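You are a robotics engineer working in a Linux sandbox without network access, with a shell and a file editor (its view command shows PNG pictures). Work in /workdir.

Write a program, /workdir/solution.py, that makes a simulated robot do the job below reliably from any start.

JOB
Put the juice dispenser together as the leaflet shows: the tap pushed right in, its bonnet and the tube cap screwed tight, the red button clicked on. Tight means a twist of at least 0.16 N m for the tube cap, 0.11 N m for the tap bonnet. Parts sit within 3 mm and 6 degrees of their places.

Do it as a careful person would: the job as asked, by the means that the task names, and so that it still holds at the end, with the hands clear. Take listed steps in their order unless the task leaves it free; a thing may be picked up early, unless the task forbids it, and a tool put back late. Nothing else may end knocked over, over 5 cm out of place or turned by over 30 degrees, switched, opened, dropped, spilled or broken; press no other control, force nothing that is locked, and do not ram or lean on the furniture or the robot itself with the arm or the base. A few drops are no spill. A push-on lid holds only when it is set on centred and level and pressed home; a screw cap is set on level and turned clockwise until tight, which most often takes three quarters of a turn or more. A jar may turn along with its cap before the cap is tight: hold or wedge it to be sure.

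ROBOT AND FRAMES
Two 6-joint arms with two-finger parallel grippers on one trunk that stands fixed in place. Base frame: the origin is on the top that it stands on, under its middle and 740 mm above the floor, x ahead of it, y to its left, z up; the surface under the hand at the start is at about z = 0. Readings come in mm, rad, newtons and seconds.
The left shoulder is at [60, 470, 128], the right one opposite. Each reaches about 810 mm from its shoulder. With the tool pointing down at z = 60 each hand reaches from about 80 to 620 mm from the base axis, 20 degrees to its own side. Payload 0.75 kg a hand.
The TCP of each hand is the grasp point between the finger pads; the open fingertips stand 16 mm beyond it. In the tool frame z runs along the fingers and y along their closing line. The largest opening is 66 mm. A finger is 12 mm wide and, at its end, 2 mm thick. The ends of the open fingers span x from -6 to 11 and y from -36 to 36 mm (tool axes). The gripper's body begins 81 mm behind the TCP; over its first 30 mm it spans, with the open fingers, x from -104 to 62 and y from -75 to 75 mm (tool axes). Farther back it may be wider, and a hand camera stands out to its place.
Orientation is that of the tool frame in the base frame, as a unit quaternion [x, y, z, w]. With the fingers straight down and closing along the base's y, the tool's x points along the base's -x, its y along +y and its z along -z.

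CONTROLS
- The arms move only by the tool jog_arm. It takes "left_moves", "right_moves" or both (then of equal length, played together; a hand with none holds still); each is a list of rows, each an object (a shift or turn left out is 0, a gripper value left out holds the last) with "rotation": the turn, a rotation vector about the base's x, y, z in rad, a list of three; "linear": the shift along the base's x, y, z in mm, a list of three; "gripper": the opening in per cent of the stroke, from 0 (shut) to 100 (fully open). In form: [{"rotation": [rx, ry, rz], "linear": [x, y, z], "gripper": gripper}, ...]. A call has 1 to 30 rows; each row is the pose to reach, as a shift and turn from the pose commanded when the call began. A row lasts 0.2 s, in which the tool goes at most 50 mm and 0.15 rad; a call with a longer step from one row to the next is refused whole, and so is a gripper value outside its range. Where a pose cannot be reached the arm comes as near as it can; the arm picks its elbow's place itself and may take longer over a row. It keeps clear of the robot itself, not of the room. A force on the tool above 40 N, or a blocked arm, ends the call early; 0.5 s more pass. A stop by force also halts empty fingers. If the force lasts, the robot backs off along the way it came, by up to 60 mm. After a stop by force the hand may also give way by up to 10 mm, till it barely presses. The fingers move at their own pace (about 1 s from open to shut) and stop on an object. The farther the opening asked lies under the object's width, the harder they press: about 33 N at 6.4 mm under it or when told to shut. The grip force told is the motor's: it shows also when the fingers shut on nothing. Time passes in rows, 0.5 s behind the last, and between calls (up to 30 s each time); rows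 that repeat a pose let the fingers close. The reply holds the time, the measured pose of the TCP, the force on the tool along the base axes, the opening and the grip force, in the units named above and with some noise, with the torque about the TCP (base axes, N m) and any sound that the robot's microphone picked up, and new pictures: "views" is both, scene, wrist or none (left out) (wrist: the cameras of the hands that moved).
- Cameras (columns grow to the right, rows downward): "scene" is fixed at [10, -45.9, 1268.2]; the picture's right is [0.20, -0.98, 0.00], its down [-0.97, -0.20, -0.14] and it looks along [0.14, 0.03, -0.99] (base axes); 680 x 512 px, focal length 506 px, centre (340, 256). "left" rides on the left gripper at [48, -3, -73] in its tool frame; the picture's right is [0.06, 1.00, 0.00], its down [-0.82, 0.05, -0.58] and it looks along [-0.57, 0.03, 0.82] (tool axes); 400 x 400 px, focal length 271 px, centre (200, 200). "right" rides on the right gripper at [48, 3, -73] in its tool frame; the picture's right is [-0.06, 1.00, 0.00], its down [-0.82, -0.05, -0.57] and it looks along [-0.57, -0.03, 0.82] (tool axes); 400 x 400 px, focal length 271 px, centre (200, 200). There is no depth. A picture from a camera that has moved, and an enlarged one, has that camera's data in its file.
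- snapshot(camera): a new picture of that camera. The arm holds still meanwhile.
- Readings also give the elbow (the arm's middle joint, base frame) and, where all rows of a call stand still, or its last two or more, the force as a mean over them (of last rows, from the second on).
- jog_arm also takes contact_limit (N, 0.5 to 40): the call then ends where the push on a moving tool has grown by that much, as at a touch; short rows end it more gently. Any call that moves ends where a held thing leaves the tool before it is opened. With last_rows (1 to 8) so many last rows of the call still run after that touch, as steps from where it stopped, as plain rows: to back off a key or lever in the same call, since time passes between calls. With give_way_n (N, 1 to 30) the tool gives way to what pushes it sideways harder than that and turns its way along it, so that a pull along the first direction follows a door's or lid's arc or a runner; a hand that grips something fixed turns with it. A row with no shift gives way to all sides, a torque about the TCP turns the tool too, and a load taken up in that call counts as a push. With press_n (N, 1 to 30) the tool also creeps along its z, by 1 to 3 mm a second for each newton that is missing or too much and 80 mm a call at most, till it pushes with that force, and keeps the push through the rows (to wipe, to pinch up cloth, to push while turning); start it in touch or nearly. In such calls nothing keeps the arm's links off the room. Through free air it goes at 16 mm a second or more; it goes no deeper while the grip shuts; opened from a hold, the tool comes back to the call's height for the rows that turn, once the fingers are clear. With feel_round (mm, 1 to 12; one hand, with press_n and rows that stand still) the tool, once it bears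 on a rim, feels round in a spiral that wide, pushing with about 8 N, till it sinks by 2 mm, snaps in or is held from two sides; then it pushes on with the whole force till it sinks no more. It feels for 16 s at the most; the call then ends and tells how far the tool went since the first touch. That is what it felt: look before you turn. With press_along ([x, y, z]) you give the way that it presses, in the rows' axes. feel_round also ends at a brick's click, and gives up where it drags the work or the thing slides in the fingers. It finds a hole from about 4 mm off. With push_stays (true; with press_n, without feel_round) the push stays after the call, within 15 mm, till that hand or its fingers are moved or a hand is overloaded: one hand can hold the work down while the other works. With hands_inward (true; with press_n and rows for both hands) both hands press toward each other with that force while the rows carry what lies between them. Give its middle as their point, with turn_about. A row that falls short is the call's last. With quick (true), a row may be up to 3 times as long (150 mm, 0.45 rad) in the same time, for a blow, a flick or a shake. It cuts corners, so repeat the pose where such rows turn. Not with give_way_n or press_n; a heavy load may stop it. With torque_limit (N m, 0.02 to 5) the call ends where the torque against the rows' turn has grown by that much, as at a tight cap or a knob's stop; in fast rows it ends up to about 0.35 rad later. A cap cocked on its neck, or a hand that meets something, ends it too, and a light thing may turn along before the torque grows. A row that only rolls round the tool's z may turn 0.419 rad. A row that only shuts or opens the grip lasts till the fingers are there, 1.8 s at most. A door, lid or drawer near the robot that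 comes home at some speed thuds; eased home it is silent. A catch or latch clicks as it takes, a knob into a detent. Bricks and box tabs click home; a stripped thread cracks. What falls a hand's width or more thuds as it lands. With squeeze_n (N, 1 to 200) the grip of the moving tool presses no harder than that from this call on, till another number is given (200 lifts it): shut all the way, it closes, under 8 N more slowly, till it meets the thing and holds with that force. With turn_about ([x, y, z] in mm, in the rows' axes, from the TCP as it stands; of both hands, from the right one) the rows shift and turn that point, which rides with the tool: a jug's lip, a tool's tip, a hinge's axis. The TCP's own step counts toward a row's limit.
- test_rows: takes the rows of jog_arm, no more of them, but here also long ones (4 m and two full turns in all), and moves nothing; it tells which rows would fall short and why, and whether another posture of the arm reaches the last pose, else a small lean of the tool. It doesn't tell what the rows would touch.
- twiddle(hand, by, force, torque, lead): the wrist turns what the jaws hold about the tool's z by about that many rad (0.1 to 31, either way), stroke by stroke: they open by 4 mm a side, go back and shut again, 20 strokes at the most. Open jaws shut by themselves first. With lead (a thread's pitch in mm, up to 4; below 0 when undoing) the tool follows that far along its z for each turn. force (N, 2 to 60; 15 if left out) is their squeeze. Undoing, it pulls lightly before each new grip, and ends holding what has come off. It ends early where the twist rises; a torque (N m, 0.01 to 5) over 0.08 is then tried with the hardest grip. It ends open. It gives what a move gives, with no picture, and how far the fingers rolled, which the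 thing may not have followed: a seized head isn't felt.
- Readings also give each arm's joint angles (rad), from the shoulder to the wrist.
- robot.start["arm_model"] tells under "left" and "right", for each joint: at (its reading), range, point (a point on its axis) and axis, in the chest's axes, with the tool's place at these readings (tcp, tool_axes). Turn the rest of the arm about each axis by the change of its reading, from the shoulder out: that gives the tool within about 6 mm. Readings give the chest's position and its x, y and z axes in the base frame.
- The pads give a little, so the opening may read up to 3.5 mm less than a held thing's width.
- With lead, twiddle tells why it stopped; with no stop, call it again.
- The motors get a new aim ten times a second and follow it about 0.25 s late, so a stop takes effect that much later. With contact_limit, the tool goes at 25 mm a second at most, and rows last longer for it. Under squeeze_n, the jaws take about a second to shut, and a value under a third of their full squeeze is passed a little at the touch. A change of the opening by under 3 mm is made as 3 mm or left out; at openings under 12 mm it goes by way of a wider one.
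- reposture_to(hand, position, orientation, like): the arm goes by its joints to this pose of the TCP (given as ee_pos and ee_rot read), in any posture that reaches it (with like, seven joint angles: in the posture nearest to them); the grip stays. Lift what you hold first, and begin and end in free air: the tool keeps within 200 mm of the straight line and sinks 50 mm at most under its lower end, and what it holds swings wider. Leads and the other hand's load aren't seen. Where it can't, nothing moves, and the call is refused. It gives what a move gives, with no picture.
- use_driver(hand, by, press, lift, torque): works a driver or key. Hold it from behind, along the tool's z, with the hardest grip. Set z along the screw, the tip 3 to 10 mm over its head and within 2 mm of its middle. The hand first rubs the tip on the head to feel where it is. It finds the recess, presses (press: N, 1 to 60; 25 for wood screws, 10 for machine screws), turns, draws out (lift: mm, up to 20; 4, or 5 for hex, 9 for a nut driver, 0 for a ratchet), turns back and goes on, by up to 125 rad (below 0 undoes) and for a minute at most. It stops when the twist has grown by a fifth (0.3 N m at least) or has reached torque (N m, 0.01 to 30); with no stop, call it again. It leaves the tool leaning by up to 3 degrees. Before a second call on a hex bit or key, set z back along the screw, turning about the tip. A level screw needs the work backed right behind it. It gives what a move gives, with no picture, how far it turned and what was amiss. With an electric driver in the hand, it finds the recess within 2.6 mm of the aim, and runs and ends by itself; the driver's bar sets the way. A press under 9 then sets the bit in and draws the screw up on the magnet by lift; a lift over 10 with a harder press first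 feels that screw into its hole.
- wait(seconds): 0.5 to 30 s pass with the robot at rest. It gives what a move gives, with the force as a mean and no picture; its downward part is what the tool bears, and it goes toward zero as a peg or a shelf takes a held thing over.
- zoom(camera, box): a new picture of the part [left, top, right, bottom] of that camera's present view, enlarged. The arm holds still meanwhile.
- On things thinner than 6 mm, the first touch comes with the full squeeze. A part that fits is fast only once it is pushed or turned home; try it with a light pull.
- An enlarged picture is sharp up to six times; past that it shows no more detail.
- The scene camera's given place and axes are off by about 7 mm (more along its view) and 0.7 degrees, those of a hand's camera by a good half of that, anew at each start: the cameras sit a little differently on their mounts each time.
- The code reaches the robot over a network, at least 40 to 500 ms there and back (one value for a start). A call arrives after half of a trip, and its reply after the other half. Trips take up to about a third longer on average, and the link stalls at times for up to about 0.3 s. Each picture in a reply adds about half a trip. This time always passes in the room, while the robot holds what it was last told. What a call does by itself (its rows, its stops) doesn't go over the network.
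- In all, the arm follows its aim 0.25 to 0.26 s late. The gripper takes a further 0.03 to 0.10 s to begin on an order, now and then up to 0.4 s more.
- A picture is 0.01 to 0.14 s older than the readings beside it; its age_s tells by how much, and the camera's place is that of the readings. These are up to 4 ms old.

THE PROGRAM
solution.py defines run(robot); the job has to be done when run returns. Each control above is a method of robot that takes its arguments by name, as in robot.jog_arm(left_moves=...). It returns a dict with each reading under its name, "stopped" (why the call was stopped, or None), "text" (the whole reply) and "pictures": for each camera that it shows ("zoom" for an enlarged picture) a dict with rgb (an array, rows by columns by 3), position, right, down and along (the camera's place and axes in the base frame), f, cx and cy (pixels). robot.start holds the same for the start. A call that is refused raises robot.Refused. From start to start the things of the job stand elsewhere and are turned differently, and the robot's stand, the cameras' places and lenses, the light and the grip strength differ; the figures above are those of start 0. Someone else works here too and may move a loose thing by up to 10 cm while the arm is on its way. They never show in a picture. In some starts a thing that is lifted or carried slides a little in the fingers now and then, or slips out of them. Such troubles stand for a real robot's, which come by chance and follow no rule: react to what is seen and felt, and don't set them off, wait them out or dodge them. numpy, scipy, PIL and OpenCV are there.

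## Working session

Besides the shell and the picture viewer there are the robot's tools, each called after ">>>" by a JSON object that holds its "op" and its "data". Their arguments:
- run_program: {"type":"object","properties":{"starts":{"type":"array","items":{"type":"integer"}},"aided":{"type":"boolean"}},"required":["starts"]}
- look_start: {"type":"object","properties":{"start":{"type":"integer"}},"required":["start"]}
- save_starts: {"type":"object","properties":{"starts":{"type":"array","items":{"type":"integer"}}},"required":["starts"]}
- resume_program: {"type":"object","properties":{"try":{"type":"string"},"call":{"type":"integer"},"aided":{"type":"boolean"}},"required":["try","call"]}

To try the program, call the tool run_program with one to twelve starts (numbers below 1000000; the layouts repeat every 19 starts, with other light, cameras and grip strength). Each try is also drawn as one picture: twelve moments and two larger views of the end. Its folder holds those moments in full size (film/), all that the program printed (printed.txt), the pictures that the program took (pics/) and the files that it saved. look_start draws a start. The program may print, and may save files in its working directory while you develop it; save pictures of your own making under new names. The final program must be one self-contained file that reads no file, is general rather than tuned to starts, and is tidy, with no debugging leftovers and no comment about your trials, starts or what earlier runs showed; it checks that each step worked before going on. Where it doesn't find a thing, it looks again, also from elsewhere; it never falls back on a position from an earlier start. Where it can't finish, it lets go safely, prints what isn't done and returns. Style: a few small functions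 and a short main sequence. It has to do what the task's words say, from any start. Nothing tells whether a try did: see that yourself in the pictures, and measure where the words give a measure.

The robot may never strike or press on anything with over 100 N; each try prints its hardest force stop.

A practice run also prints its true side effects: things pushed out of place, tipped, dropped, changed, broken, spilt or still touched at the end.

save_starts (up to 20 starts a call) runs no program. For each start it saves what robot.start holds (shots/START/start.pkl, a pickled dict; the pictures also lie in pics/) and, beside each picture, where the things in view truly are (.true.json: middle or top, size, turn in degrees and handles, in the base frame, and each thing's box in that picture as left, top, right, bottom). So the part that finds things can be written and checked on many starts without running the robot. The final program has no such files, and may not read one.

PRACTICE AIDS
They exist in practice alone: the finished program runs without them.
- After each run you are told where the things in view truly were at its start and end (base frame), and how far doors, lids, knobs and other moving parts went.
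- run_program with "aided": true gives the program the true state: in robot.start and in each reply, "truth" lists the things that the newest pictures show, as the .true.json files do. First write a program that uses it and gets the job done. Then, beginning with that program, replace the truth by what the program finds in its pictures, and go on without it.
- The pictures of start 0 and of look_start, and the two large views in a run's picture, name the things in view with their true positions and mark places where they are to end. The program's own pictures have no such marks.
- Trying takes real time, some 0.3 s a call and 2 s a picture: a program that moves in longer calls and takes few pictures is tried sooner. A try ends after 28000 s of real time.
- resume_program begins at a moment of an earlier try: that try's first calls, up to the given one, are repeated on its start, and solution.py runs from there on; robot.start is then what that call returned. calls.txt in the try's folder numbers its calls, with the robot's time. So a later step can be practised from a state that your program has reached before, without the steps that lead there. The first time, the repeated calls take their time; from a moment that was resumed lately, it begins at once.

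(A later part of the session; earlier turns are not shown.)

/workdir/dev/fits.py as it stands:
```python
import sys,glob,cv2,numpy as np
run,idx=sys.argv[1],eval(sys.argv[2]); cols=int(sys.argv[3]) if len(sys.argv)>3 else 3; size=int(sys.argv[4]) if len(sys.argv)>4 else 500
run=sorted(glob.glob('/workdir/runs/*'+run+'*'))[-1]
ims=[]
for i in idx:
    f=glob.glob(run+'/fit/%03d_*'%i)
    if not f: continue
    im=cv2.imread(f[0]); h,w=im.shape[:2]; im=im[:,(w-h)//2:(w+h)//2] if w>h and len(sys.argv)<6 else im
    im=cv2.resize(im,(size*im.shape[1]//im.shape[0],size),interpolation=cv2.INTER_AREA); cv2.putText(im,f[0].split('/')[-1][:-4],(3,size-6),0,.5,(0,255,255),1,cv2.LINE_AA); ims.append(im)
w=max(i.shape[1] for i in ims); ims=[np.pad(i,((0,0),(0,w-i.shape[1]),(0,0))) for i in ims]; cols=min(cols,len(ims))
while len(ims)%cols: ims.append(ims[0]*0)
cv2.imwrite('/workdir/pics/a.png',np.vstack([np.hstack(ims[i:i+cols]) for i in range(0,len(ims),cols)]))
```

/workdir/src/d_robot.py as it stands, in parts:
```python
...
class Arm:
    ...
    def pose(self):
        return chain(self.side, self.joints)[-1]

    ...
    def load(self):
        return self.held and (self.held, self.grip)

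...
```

```bash
cd /workdir/dev; grep -E "^  search|XXXX|^-*> (pick|drag|put_down|move_aside)" ../runs/100_start228/log.txt | cut -c1-110 | head -44; python3 - <<'EOF'
from dbg import *
for k in 0,1,2:
    cell,calls,T=pickle.load(open('/workdir/runs/100_start228/ck%d.pkl'%k,'rb'))
    print(k,{n:(T[n]['centre'],None if cell.things[n].pose is None else cell.things[n].pose[:2,3].round().tolist()) for n in ('tank','grid','tube','stand')})
EOF
python3 fits.py 100_start228 "[39,40,41]" 3 500
```

```text
  search stand [292.2  -8.4  -0. ] yaw 87 err [-6.5  0.1 -0. ]
  search leaflet [ 620.5 -339.6    0.2] yaw -91 err [-8.5 -1.6  0.2]
  search lid [ 433.6 -294.2   -0.4] yaw 0 err [-7.4 -0.2 -0.4]
  search block [269.  509.6  -0. ] yaw 132 err [-1.  -0.4 -0. ]
  search holder [ 186.9 -240.    -0. ] yaw -73 err [-7.1  2.  -0. ]
  search tank [427.8 199.3  -0.1] yaw -126 err [-2.7 -1.7 -0.1]
  search grid [241.7 354.3  -0. ] yaw 4 err [-1.3  0.3 -0. ]
  search pan [172.2 212.4  -0.1] yaw 147 err [-3.8  2.4 -0.1]
  search cap [ 300.9 -144.5   -0.1] yaw -0 err [-7.1  0.5 -0.1]
  search tube [ 444.4 -146.3    0.1] yaw 0 err [-6.6 -0.3  0.1]
  search tap [ 259.2 -363.4   12.1] yaw -4 err [-8.   0.7  0.1]
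  search button [ 339.7 -421.6   -0. ] yaw 0 err [-10.3  -0.6  -0. ]
  search bonnet [116.3  11.3   0.1] yaw -0 err [-4.7  2.3  0.1]
> move_aside bonnet #60 t169 real 436
--> pick right bonnet #60 t169 real 441
--> put_down right #70 t213 real 472
> drag left stand #83 t235 real 497
> drag left stand #113 t270 real 540
> move_aside tank #141 t307 real 587
--> pick left tank #141 t307 real 587
--> put_down left #151 t321 real 603
--> pick left pan #163 t340 real 619
--> pick left grid #210 t433 real 708
XXXX pick raised: stopped in row 1 (left hand): the force on the tool passed its limit at 46 N (the readings a
--> pick left grid #239 t510 real 761
XXXX pick raised: stopped in row 1 (left hand): the force on the tool passed its limit at 50 N (the readings a
--> pick left grid #269 t583 real 821
XXXX pick raised: stopped in row 4 (left hand): the force on the tool passed its limit at 46 N (the readings a
--> pick left grid #298 t660 real 884
XXXX pick raised: stopped in row 4 (left hand): the force on the tool passed its limit at 41 N (the readings a
--> pick left grid #325 t734 real 955
--> pick left block #370 t822 real 1048
-> pick left tank #412 t888 real 1114
XXXX pick raised: the tank is not where it was ['pick', 'seize', 'spot']
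  search tank [455.  302.   -0.1] yaw -118 err [-2.  -1.8 -0.1]
-> pick left tank #446 t986 real 1205
--> pick right tap #487 t1088 real 1298
-> pick right plunger #544 t1202 real 1427
XXXX pick raised: the plunger is not where it was ['pick', 'seize', 'spot']
-> pick right plunger #574 t1282 real 1490
XXXX insert raised: the right arm cannot go straight to its goal ['insert', 'glide']
--> put_down right #806 t1553 real 1851
XXXX put_down raised: the right arm cannot reach its goal ['put_down', 'travel']
--> put_down right #809 t1558 real 1856
0 {'tank': ([421.0, 207.0, 60.0], [428.0, 199.0]), 'grid': ([243.0, 354.0, 11.0], [242.0, 354.0]), 'tube': ([451.0, -146.0, 60.0], [444.0, -146.0]), 'stand': ([343.0, -10.0, 74.0], [295.0, -6.0])}
1 {'tank': ([472.0, 290.0, 60.0], [478.0, 279.0]), 'grid': ([243.0, 354.0, 11.0], [242.0, 354.0]), 'tube': ([451.0, -146.0, 60.0], [444.0, -146.0]), 'stand': ([246.0, 63.0, 74.0], [198.0, 62.0])}
2 {'tank': ([439.0, 334.0, 60.0], [478.0, 279.0]), 'grid': ([322.0, 66.0, 21.0], [319.0, 65.0]), 'tube': ([451.0, -146.0, 60.0], [444.0, -146.0]), 'stand': ([246.0, 63.0, 74.0], [198.0, 62.0])}
```

```bash
cd /workdir; ls; ls src dev; wc -l src/*; ls tries 2>/dev/null | tail -20
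```

```text
dev
pics
runs
shots
solution.py
src
src_old
start0
tool_a.py
tool_layouts.py
dev:
__pycache__
build.py
conv.py
dbg.py
dbg_old.py
dims.py
e1.py
e2.py
e3.py
e4.py
e5.py
e6.py
e7.py
e8.py
e9.py
ed.py
ex.py
fits.py
full.py
held
held_eval.py
held_lib.py
held_set.py
kin.py
lay.py
lg
lib0.py
m1.txt
m2.txt
meas.py
mock.py
old_solution_collect.py
plot.py
probe.py
rect.py
rp.py
rv.py
sc.py
scenes.py
self1.py
self2.py
self3.py
self4.py
self5.py
self6.py
selfBF.pkl
sheet.py
showlog.py
sm
sol.py
sol_old.py
t1.py
t10.py
t11.py
t12.py
t13.py
t14.py
t15.py
t16.py
t17.py
t18.py
t19.py
t2.pkl
t2.py
t20.py
t21.py
t22.py
t23.py
t24.py
t25.py
t26.py
t27.py
t28.py
t29.py
t3.pkl
t3.py
t30.py
t31.py
t32.py
t33.py
t34.py
t4.py
t5.py
t6.py
t7.py
t8.py
t9.py
tune.py
unused.py
v087.py
v101.py
vis0.py

src:
a_geometry.py
b_parts.py
c_vision.py
d_robot.py
e_looking.py
f_handling.py
g_steps.py
h_main.py
   259 src/a_geometry.py
   125 src/b_parts.py
   330 src/c_vision.py
   407 src/d_robot.py
   195 src/e_looking.py
   176 src/f_handling.py
   516 src/g_steps.py
    86 src/h_main.py
  2094 total
```

View /workdir/pics/a.png

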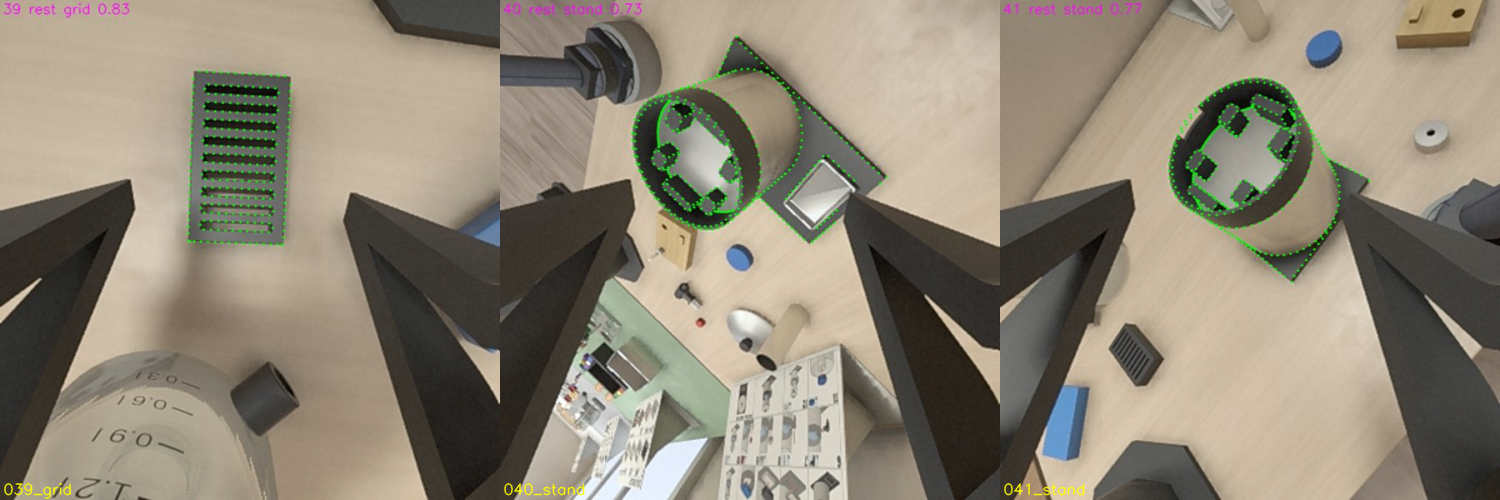

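```bash
cd /workdir; cat src/a_geometry.py src/b_parts.py
```

```text
"""Assemble the juice dispenser in the order of its leaflet.

Lengths are in mm and angles in rad. Poses are 4x4 matrices in the base frame.
Things are located by fitting edge models to pictures; the same fits calibrate
the arms and the cameras while the job goes on.
"""
from collections import namedtuple
from contextlib import suppress

import cv2
import numpy as np
from scipy.sparse.csgraph import dijkstra
from scipy.spatial.transform import Rotation

PI = np.pi
X, Y, Z = range(3)
UP = np.array([0, 0, 1.0])


class Trouble(Exception):
    """A step did not work."""


# ---------------------------------------------------------------- poses

def shift(x=0.0, y=0.0, z=0.0):
    pose = np.eye(4)
    pose[:3, 3] = x, y, z
    return pose


def turn(axis, angle):
    """Rotation about a coordinate axis; an array of angles gives an array of poses."""
    i, j = (axis + 1) % 3, (axis + 2) % 3
    pose = np.tile(np.eye(4), np.shape(angle) + (1, 1))
    pose[..., i, i] = pose[..., j, j] = np.cos(angle)
    pose[..., j, i] = np.sin(angle)
    pose[..., i, j] = -np.sin(angle)
    return pose


inv = np.linalg.inv
norm = np.linalg.norm


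def apply(pose, points):
    return points @ np.swapaxes(pose[..., :3, :3], -1, -2) + (pose[..., None, :3, 3] if pose.ndim > 2 else pose[:3, 3])


def to_vector(pose):
    """Shift and rotation vector of a pose."""
    return np.r_[pose[:3, 3], Rotation.from_matrix(pose[:3, :3]).as_rotvec()]


def to_pose(vector):
    pose = shift(*vector[:3])
    pose[:3, :3] = Rotation.from_rotvec(vector[3:]).as_matrix()
    return pose


def nudged(pose, motion):
    """The pose shifted along the base's axes and turned about them at its own origin."""
    return shift(*pose[:3, 3]) @ to_pose(motion) @ shift(*-pose[:3, 3]) @ pose


def adjoint(pose):
    """Carries a small motion from the frame of the pose to its parent frame."""
    rotation = pose[:3, :3]
    return np.block([[rotation, np.cross(pose[:3, 3], rotation.T).T], [np.zeros((3, 3)), rotation]])


def apart(a, b):
    """Distance and angle between two poses."""
    offset = to_vector(inv(a) @ b)
    return norm(offset[:3]), norm(offset[3:])


def between(a, b, length, angle):
    """Poses on the straight way from a to b, ending with b, no farther apart than given."""
    motion = to_vector(inv(a) @ b)
    count = int(max(norm(motion[:3]) / length, norm(motion[3:]) / angle)) + 1
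    return [a @ to_pose(motion * (k + 1) / count) for k in range(count)]


def heading(pose):
    return np.arctan2(pose[1, 0], pose[0, 0])


def circle(count):
    return np.arange(count) * 2 * PI / count


# ---------------------------------------------------------------- arm kinematics

SHOULDER = {1: np.array([60, 470, 128.0]), -1: np.array([60, -470, 128.0])}
UPPER_ARM, FOREARM, HAND = (59.55, 0, 300), 300, 199.7
AXES = (Z, Y, Y, Z, Y, Z)
LOWEST = np.array([-2.9, -1.7, 0.45, -2.9, 0.2, -2.95])
HIGHEST = np.array([2.9, 1.17, 2.9, 2.9, 2.1, 2.95])


def chain(side, q):
    """Frames of the six joints and of the tool; side is 1 for the left arm, -1 for the right."""
    links = (0, 0, 0), UPPER_ARM, (0, 0, FOREARM), (0, 0, 0), (0, 0, 0), (0, 0, HAND)
    pose, frames = shift(*SHOULDER[side]), []
    for j, axis in enumerate(AXES):
        frames.append(pose @ turn(axis, q[..., j] * (-side if axis == Z else 1)))
        pose = frames[-1] @ shift(*links[j])
    return frames + [pose]


def joints_for(side, pose):
    """Inverse kinematics, not a number where the pose is out of reach."""
    wrist = pose[..., :3, 3] - HAND * pose[..., :3, 2] - SHOULDER[side]
    x, y, z = np.moveaxis(wrist, -1, 0)
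    upper, bend = norm(UPPER_ARM), np.arctan2(UPPER_ARM[0], UPPER_ARM[2])
    with np.errstate(invalid='ignore'):
        elbow = np.arccos((x * x + y * y + z * z - upper ** 2 - FOREARM ** 2) / (2 * upper * FOREARM))
    waist = np.arctan2(y, x)
    lean = np.arctan2(np.hypot(x, y), z) - np.arctan2(FOREARM * np.sin(elbow), upper + FOREARM * np.cos(elbow))
    rest = turn(Y, -lean - elbow) @ turn(Z, -waist) @ pose
    return np.stack([-side * waist, lean - bend, elbow + bend,
                     -side * np.arctan2(rest[..., 1, 2], rest[..., 0, 2]),
                     np.arccos(np.clip(rest[..., 2, 2], -1, 1)),
                     -side * np.arctan2(rest[..., 2, 1], -rest[..., 2, 0])], -1)


def slack(q):
    """How far the joints stay from their limits; negative where they cannot be used."""
    return np.nan_to_num(np.minimum(q - LOWEST, HIGHEST - q), nan=-1.0).min(-1)


# ---------------------------------------------------------------- shapes

class Box:
    """A solid block standing on its centre point; drawn tells which of its edges show."""

    def __init__(self, size, place=np.eye(4), drawn='all'):
        self.half = np.array(size, float) / 2
        self.place, self.drawn, self.solid, self.opaque = place @ shift(z=self.half[Z]), drawn, True, True

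    def edges(self, eye, step):
        points, ways = [], []
        for axis in range(3):
            count = max(1, round(2 * self.half[axis] / step))
            for u, v in (-1, -1), (-1, 1), (1, -1), (1, 1):
                edge = np.zeros((count, 3))
                edge[:, axis] = ((np.arange(count) + 0.5) / count * 2 - 1) * 0.95
                edge[:, (axis + 1) % 3], edge[:, (axis + 2) % 3] = u, v
                if self.drawn == 'all' or edge[0, Z] > -1:
                    points.append(edge * self.half)
                    ways.append(np.tile(np.eye(3)[axis], (count, 1)))
        return np.vstack(points), np.vstack(ways)

    def hides(self, eye, rays, grow):
        with np.errstate(all='ignore'):
            a, b = (-self.half - grow - eye) / rays, (self.half + grow - eye) / rays
        return np.maximum(np.minimum(a, b).max(1), 0) < np.minimum(np.maximum(a, b).min(1), 1)

    def distance(self, points):
        beyond = np.abs(points) - self.half
        return norm(np.maximum(beyond, 0), axis=-1) + np.minimum(beyond.max(-1), 0)


class Tube:
    """A cylinder along z from bottom to top, hollow if it has a bore."""

    def __init__(self, radius, bottom, top, bore=0, place=np.eye(4), drawn='all', opaque=True):
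        self.radius, self.bottom, self.top, self.bore = radius, bottom, top, bore
        self.place, self.drawn, self.solid, self.opaque = place, drawn, True, opaque

    def edges(self, eye, step):
        points, ways = [], []
        for radius in filter(None, (self.radius, self.bore)):
            a = circle(max(12, int(2 * PI * radius / step)))
            for z in {'all': (self.bottom, self.top), 'top': (self.top,), 'sides': ()}[self.drawn]:
                points.append(np.c_[radius * np.cos(a), radius * np.sin(a), 0 * a + z])
                ways.append(np.c_[-np.sin(a), np.cos(a), 0 * a])
        count = max(1, int((self.top - self.bottom) / step))
        z = self.bottom + (np.arange(count) + 0.5) / count * (self.top - self.bottom)
        for sign in -1, 1:
            a = np.arctan2(eye[Y], eye[X]) + sign * np.arccos(self.radius / max(norm(eye[:2]), self.radius))
            points.append(np.c_[0 * z + self.radius * np.cos(a), 0 * z + self.radius * np.sin(a), z])
            ways.append(np.tile([0, 0, 1.0], (count, 1)))
            if norm(eye[:2]) < self.radius + 2:
                points[-1], ways[-1] = points[-1][:0], ways[-1][:0]
        return np.vstack(points), np.vstack(ways)

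    def hides(self, eye, rays, grow):
        def within(radius):
            a, b = (rays[:, :2] ** 2).sum(1) + 1e-12, rays[:, :2] @ eye[:2]
            root = np.sqrt(np.maximum(b * b - a * (eye[:2] @ eye[:2] - radius ** 2), 0))
            return (-b - root) / a, (-b + root) / a
        with np.errstate(all='ignore'):
            u, v = (self.bottom - grow - eye[Z]) / rays[:, Z], (self.top + grow - eye[Z]) / rays[:, Z]
        enter, leave = within(self.radius + grow)
        enter = np.maximum(np.maximum(enter, np.minimum(u, v)), 0)
        leave = np.minimum(np.minimum(leave, np.maximum(u, v)), 1)
        first, last = within(max(self.bore - grow, 0))
        return (enter < leave) & ((enter < first) | (leave > last))

    def distance(self, points):
        r, z = norm(points[..., :2], axis=-1), points[..., Z]
        sideways = np.maximum(r - self.radius, self.bore - r) if self.bore else r - self.radius
        along = np.maximum(z - self.top, self.bottom - z)
        return np.hypot(np.maximum(sideways, 0), np.maximum(along, 0)) + np.minimum(np.maximum(sideways, along), 0)


class Line:
    """Visible edges through the given corners, without a body; dark says that their left side is the darker."""

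    def __init__(self, corners, dark=False):
        self.corners, self.dark = np.array(corners, float), dark
        self.place, self.drawn, self.solid, self.opaque = np.eye(4), 'all', False, False

    def edges(self, eye, step):
        points, ways = [], []
        for a, b in zip(self.corners, self.corners[1:]):
            count = max(1, round(norm(b - a) / step))
            points.append(a + (np.arange(count)[:, None] + 0.5) / count * (b - a))
            ways.append(np.tile((b - a) / norm(b - a), (count, 1)))
        return np.vstack(points), np.vstack(ways)


def rectangle(width, depth, z, x=0.0, y=0.0, dark=False):
    return Line([(x + u * width / 2, y + v * depth / 2, z) for u, v in ((-1, -1), (1, -1), (1, 1), (-1, 1), (-1, -1))], dark)


def ring(radius, z, dark=False):
    return Line([(radius * np.cos(a), radius * np.sin(a), z) for a in np.linspace(0, 2 * PI, 13 + int(2 * radius))], dark)


def hidden(model, eye, points, grow=-0.15):
    """Which points the model hides from the eye, all in the model's frame."""
    result = np.zeros(len(points), bool)
    for shape in model:
        if shape.opaque:
            into = inv(shape.place)
            origin = apply(into, eye)
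            result |= shape.hides(origin, apply(into, points) - origin, grow)
    return result


def outline(model, eye, step):
    """Points on the edges that the eye sees, the directions of these edges, and which have a dark side."""
    points, ways, dark = [], [], []
    for shape in model:
        if shape.drawn:
            p, w = shape.edges(apply(inv(shape.place), eye), step)
            points.append(apply(shape.place, p))
            ways.append(w @ shape.place[:3, :3].T)
            dark += [getattr(shape, 'dark', False)] * len(p)
    points, ways = np.vstack(points), np.vstack(ways)
    seen = ~hidden(model, eye, points)
    return points[seen], ways[seen], np.array(dark)[seen]


def distance(model, pose, points):
    return np.min([s.distance(apply(inv(pose @ s.place), points)) for s in model if s.solid], axis=0)


# ---------------------------------------------------------------- the parts
# A part's origin is the middle of its foot. The stand's lies under its column and
# the tap's where its two axes cross. The front of stand, tank and tap is their -y.

ALONG_Y = turn(X, -PI / 2)
LEANING = shift(y=-96.5) @ turn(X, -PI / 6)
HEXAGON = [np.array([np.cos(a), 0, np.sin(a)]) for a in np.arange(7) * PI / 3 + PI / 6]
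SPIGOT_HEIGHT, TAP_OUT = 20.5, 121.5
MODELS = {
    'stand': [Box((147.5, 235.7, 11.2), shift(y=-44.3), 'top'), Tube(71, 11.2, 112), Tube(71, 112, 147, 67, drawn='top'),
              ring(66.9, 112.3), rectangle(93, 59.1, 11.2, y=-122.1, dark=True)]
    + [Box((21.2, 16.2, 23), shift(x, y, 112)) for x in (-28.9, 28.9) for y in (-37.4, 37.4)]
    + [Box((10.8, 43, 23), shift(x, 0, 112)) for x in (-54.1, 54.1)],
    'pan': [Box((90, 56, 1), drawn=None), rectangle(88.6, 55, 15.5), rectangle(79.6, 46, 2.5)]
    + [Box((90, 2, 14), shift(y=y), None) for y in (-26.7, 26.7)]
    + [Box((2, 56, 14), shift(x=x), None) for x in (-43.7, 43.7)],
    'grid': [Box((80, 46, 21), drawn='top')] + [rectangle(4.2, 35, 21, x, dark=True) for x in range(-32, 33, 8)]
    + 2 * [Line([(x, -23, 21), (x, 23, 21)]) for x in (-40, 40)],
    'block': [Box((95, 56, 21), drawn='top')],
    'tank': [Tube(65, 0, 120, 62, drawn='top', opaque=False), Tube(65, 0, 3, opaque=False),
             Tube(25.3, 3, 21, 21.1, drawn='top', opaque=False),
             Tube(12.9, -87.3, -63, place=shift(z=SPIGOT_HEIGHT) @ ALONG_Y),
             Line([9.9 * c + (0, -87.4, SPIGOT_HEIGHT) for c in HEXAGON], dark=True)],
    'tap': [Tube(12, -16, 22.5), ring(8.3, 23), Tube(5.8, -32, -16), Tube(9.5, 8, 29, place=ALONG_Y), Tube(12.3, 29, 34, place=ALONG_Y),
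            Tube(8, 34, 55, place=ALONG_Y, drawn=None), Line([9.3 * c + (0, 54.5, 0) for c in HEXAGON])]
    + [Line([9.3 * c + (0, y, 0) for y in (35, 54)]) for c in HEXAGON[:6]],
    'plunger': [Tube(6.1, 0, 24), Tube(3.5, 24, 49.4), ring(2.8, 50.2)],
    'bonnet': [Tube(16.2, 0, 15.3), ring(4.5, 16)],
    'button': [Tube(11, 0, 13), Tube(8, 13, 16, drawn='top')],
    'tube': [Tube(20, 0, 120, 18.3)],
    'cap': [Tube(24.15, 0, 15.8)],
    'lid': [Tube(67, 7.8, 10), Tube(45, 0, 18, drawn=None), Tube(20, 18, 28, drawn=None, opaque=False), Tube(12.7, 32.5, 46.2)],
    'holder': [Box((110, 80, 22), drawn='top'), Tube(6.6, 21, 22.05, place=shift(-30, -21), drawn='top'),
               Box((20, 8, 7), shift(-28, 27, 22), None)],
    'leaflet': [Box((420, 4, 306), LEANING @ shift(y=2), None), Box((420, 130, 100), shift(y=31), None),
                Line(apply(LEANING, np.array([(-210, 0, 200), (-210, 0, 0), (210, 0, 0), (210, 0, 200)])))],
    'pole': [Tube(50, 0, 60), Tube(25, 0, 1300)],
    'clutter': [Box((1600, 1600, 130))],
}
WHOLE_TAP = MODELS['tap'] + [Tube(16.2, 11, 26.3), Tube(11, 32, 45), Tube(8, 45, 48, drawn='top')]
CLARITY = {'tank': 0.45, 'bonnet': 0.75, 'tap': 0.85}
# Moves after which a part looks much as before.
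LOOKALIKES = {'grid': [shift(x) for x in (-16, -8, 8, 16)], 'plunger': [shift(z=50) @ turn(X, PI)],
              'tube': [shift(z=120) @ turn(X, PI)]}


def surface_points(model):
    """Points that outline the solid shapes of a model."""
    return np.vstack([apply(s.place, s.edges(np.array([1e3, 0, 0]), 12)[0]) for s in model if s.solid and s.drawn]
                     or [model[1].edges(None, 12)[0]])


SURFACE = {name: surface_points(model) for name, model in MODELS.items()}
EXTENT = {name: norm(points[:, :2], axis=1).max() for name, points in SURFACE.items()}


def dots(width, depth, z, y=0.0, count=4):
    u, v = np.meshgrid(np.linspace(-0.5, 0.5, count), np.linspace(-0.5, 0.5, count))
    return np.c_[width * u.ravel(), depth * v.ravel() + y, np.full(u.size, z)]


def turns(count, share=1.0):
    return turn(Z, circle(count) * share)


def on_side(radius, length=120):
    """Poses of a cylinder that lies on the table."""
    return turns(36) @ shift(-length / 2, 0, radius) @ turn(Y, PI / 2)


# What is looked for on the table, large things first: in which poses it is tried, and where it shows which colour.
LOOKS = {
    'stand': (turns(90), {'dark': dots(125, 60, 10, -TAP_OUT), 'pale': dots(70, 40, 112)}),
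    'leaflet': (turn(Z, np.radians(np.arange(-120, -59))), {'pale': apply(LEANING @ turn(X, PI / 2), dots(400, 80, 0, 50, 6))}),
    'lid': (turns(1), {'dark': dots(12, 12, 46), 'grey': dots(80, 80, 15, count=2)}),
    'block': (turns(24, 0.5), {'blue': dots(82, 44, 21)}),
    'holder': (turns(60), {'wood': dots(96, 66, 22), 'dark': dots(3, 3, 22, -21, 2) + (-30, 0, 0)}),
    'tank': (np.concatenate([turns(48)] + [on_side(65) @ turn(Z, roll) for roll in np.radians(np.linspace(39, -219, 14))]),
             {'dark': dots(12, 10, 26, -77)}),
    'grid': (turns(24, 0.5), {'dark': dots(70, 36, 21)}),
    'pan': (turns(24, 0.5), {'grey': dots(66, 32, 3)}),
    'cap': (turns(1), {'blue': dots(26, 26, 16)}),
    'tube': (np.r_[turns(1), on_side(20)], {'dark': dots(20, 20, 120)}),
    'tap': (np.concatenate([turns(36) @ shift(z=12.2) @ turn(Y, roll) for roll in (PI / 2, -PI / 2)]),
            {'dark': np.array([(0, 0, -12), (0, 0, 4), (0, 0, 18), (0, 18, 0), (0, 0, -26)]), 'grey': np.array([(0, 43, 0), (0, 50, 0)])}),
    'button': (turns(1), {'red': dots(10, 10, 16)}),
    'bonnet': (turns(1), {'pale': dots(15, 15, 15, count=2)}),
    'plunger': (np.r_[on_side(6.1, 50), shift(z=22) @ on_side(6.1, 50)], {'grey': np.outer([5, 12, 19, 35], UP)}),
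}


def from_above(z, tilts, x=2.0):
    """Tool poses that close along y on a point at this height, leaning by the given angles."""
    return np.array([shift(z=z) @ turn(Y, PI + tilt) @ shift(-x, 0, -10) for tilt in tilts])


# A part's width in the fingers, the tool poses that grasp it, and the turns that leave it the same.
Handle = namedtuple('Handle', 'width grasps turns')
TILTS, SLANTS = np.radians([0, 8, -8, 16, -16, 24, -24, 32, -32, 40, -40]), np.radians([50, -50, 62, -62])
TANK_WALL = [side @ shift(y=r) for side in turns(24) for r in (-63.5, 63.5)]
HANDLES = {
    'pan': Handle(56, np.concatenate([shift(x) @ from_above(14.8, TILTS) for x in (0, 20, -20, 32, -32)]), turns(2)),
    'grid': Handle(46, np.concatenate([shift(x) @ from_above(21.3, TILTS) for x in (0, 20, -20, 30, -30)]), turns(2)),
    'block': Handle(56, np.concatenate([shift(x) @ from_above(15, TILTS) for x in (0, 5, -5)]), turns(2)),
    'tank': Handle(3, np.concatenate([wall @ from_above(102, TILTS) for wall in TANK_WALL]), turns(1)),
    'tap': Handle(55, np.array([shift(z=-4.5) @ turn(Z, tilt) @ turn(Y, side) @ turn(Z, roll) @ shift(-2.5, 0, -9)
                                for tilt in TILTS for side in (PI / 2, -PI / 2) for roll in (PI / 2, -PI / 2)]), turns(1)),
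    'plunger': Handle(7, np.r_[from_above(43, TILTS), from_above(43, SLANTS) @ shift(z=-2)], turns(36)),
    'bonnet': Handle(32.6, from_above(9, TILTS, 0), turns(36)),
    'button': Handle(22, from_above(9, TILTS), turns(36)),
    'tube': Handle(40, from_above(104, TILTS), turns(36)),
    'cap': Handle(48.6, from_above(9, TILTS, 0), turns(36)),
    'lid': Handle(25.4, from_above(39.5, TILTS), turns(36)),
}
# These grasps serve only to move the tap and a fallen plunger about on the table, and to stand a fallen tube or tank up.
SPARE_HANDLES = {
    'tap': [Handle(width, np.concatenate([place @ turn(Y, side) @ turn(Z, across) @ half @ from_above(0, TILTS)
                                          for side in (PI / 2, -PI / 2) for half in turns(2)]), turns(1))
            for width, place, across in ((11.6, shift(z=-25), 0), (18, shift(y=46), PI / 2))],
    'plunger': [Handle(12.2, from_above(12, [PI / 2, -PI / 2]) @ shift(z=-2), turns(36))],
    'tank': [Handle(3, np.concatenate([wall @ from_above(105, np.radians([55, -55])) for wall in TANK_WALL]), turns(1))],
    'tube': [Handle(40, from_above(70, np.radians([35, -35, 45, -45, 55, -55])), turns(36))],
}
```

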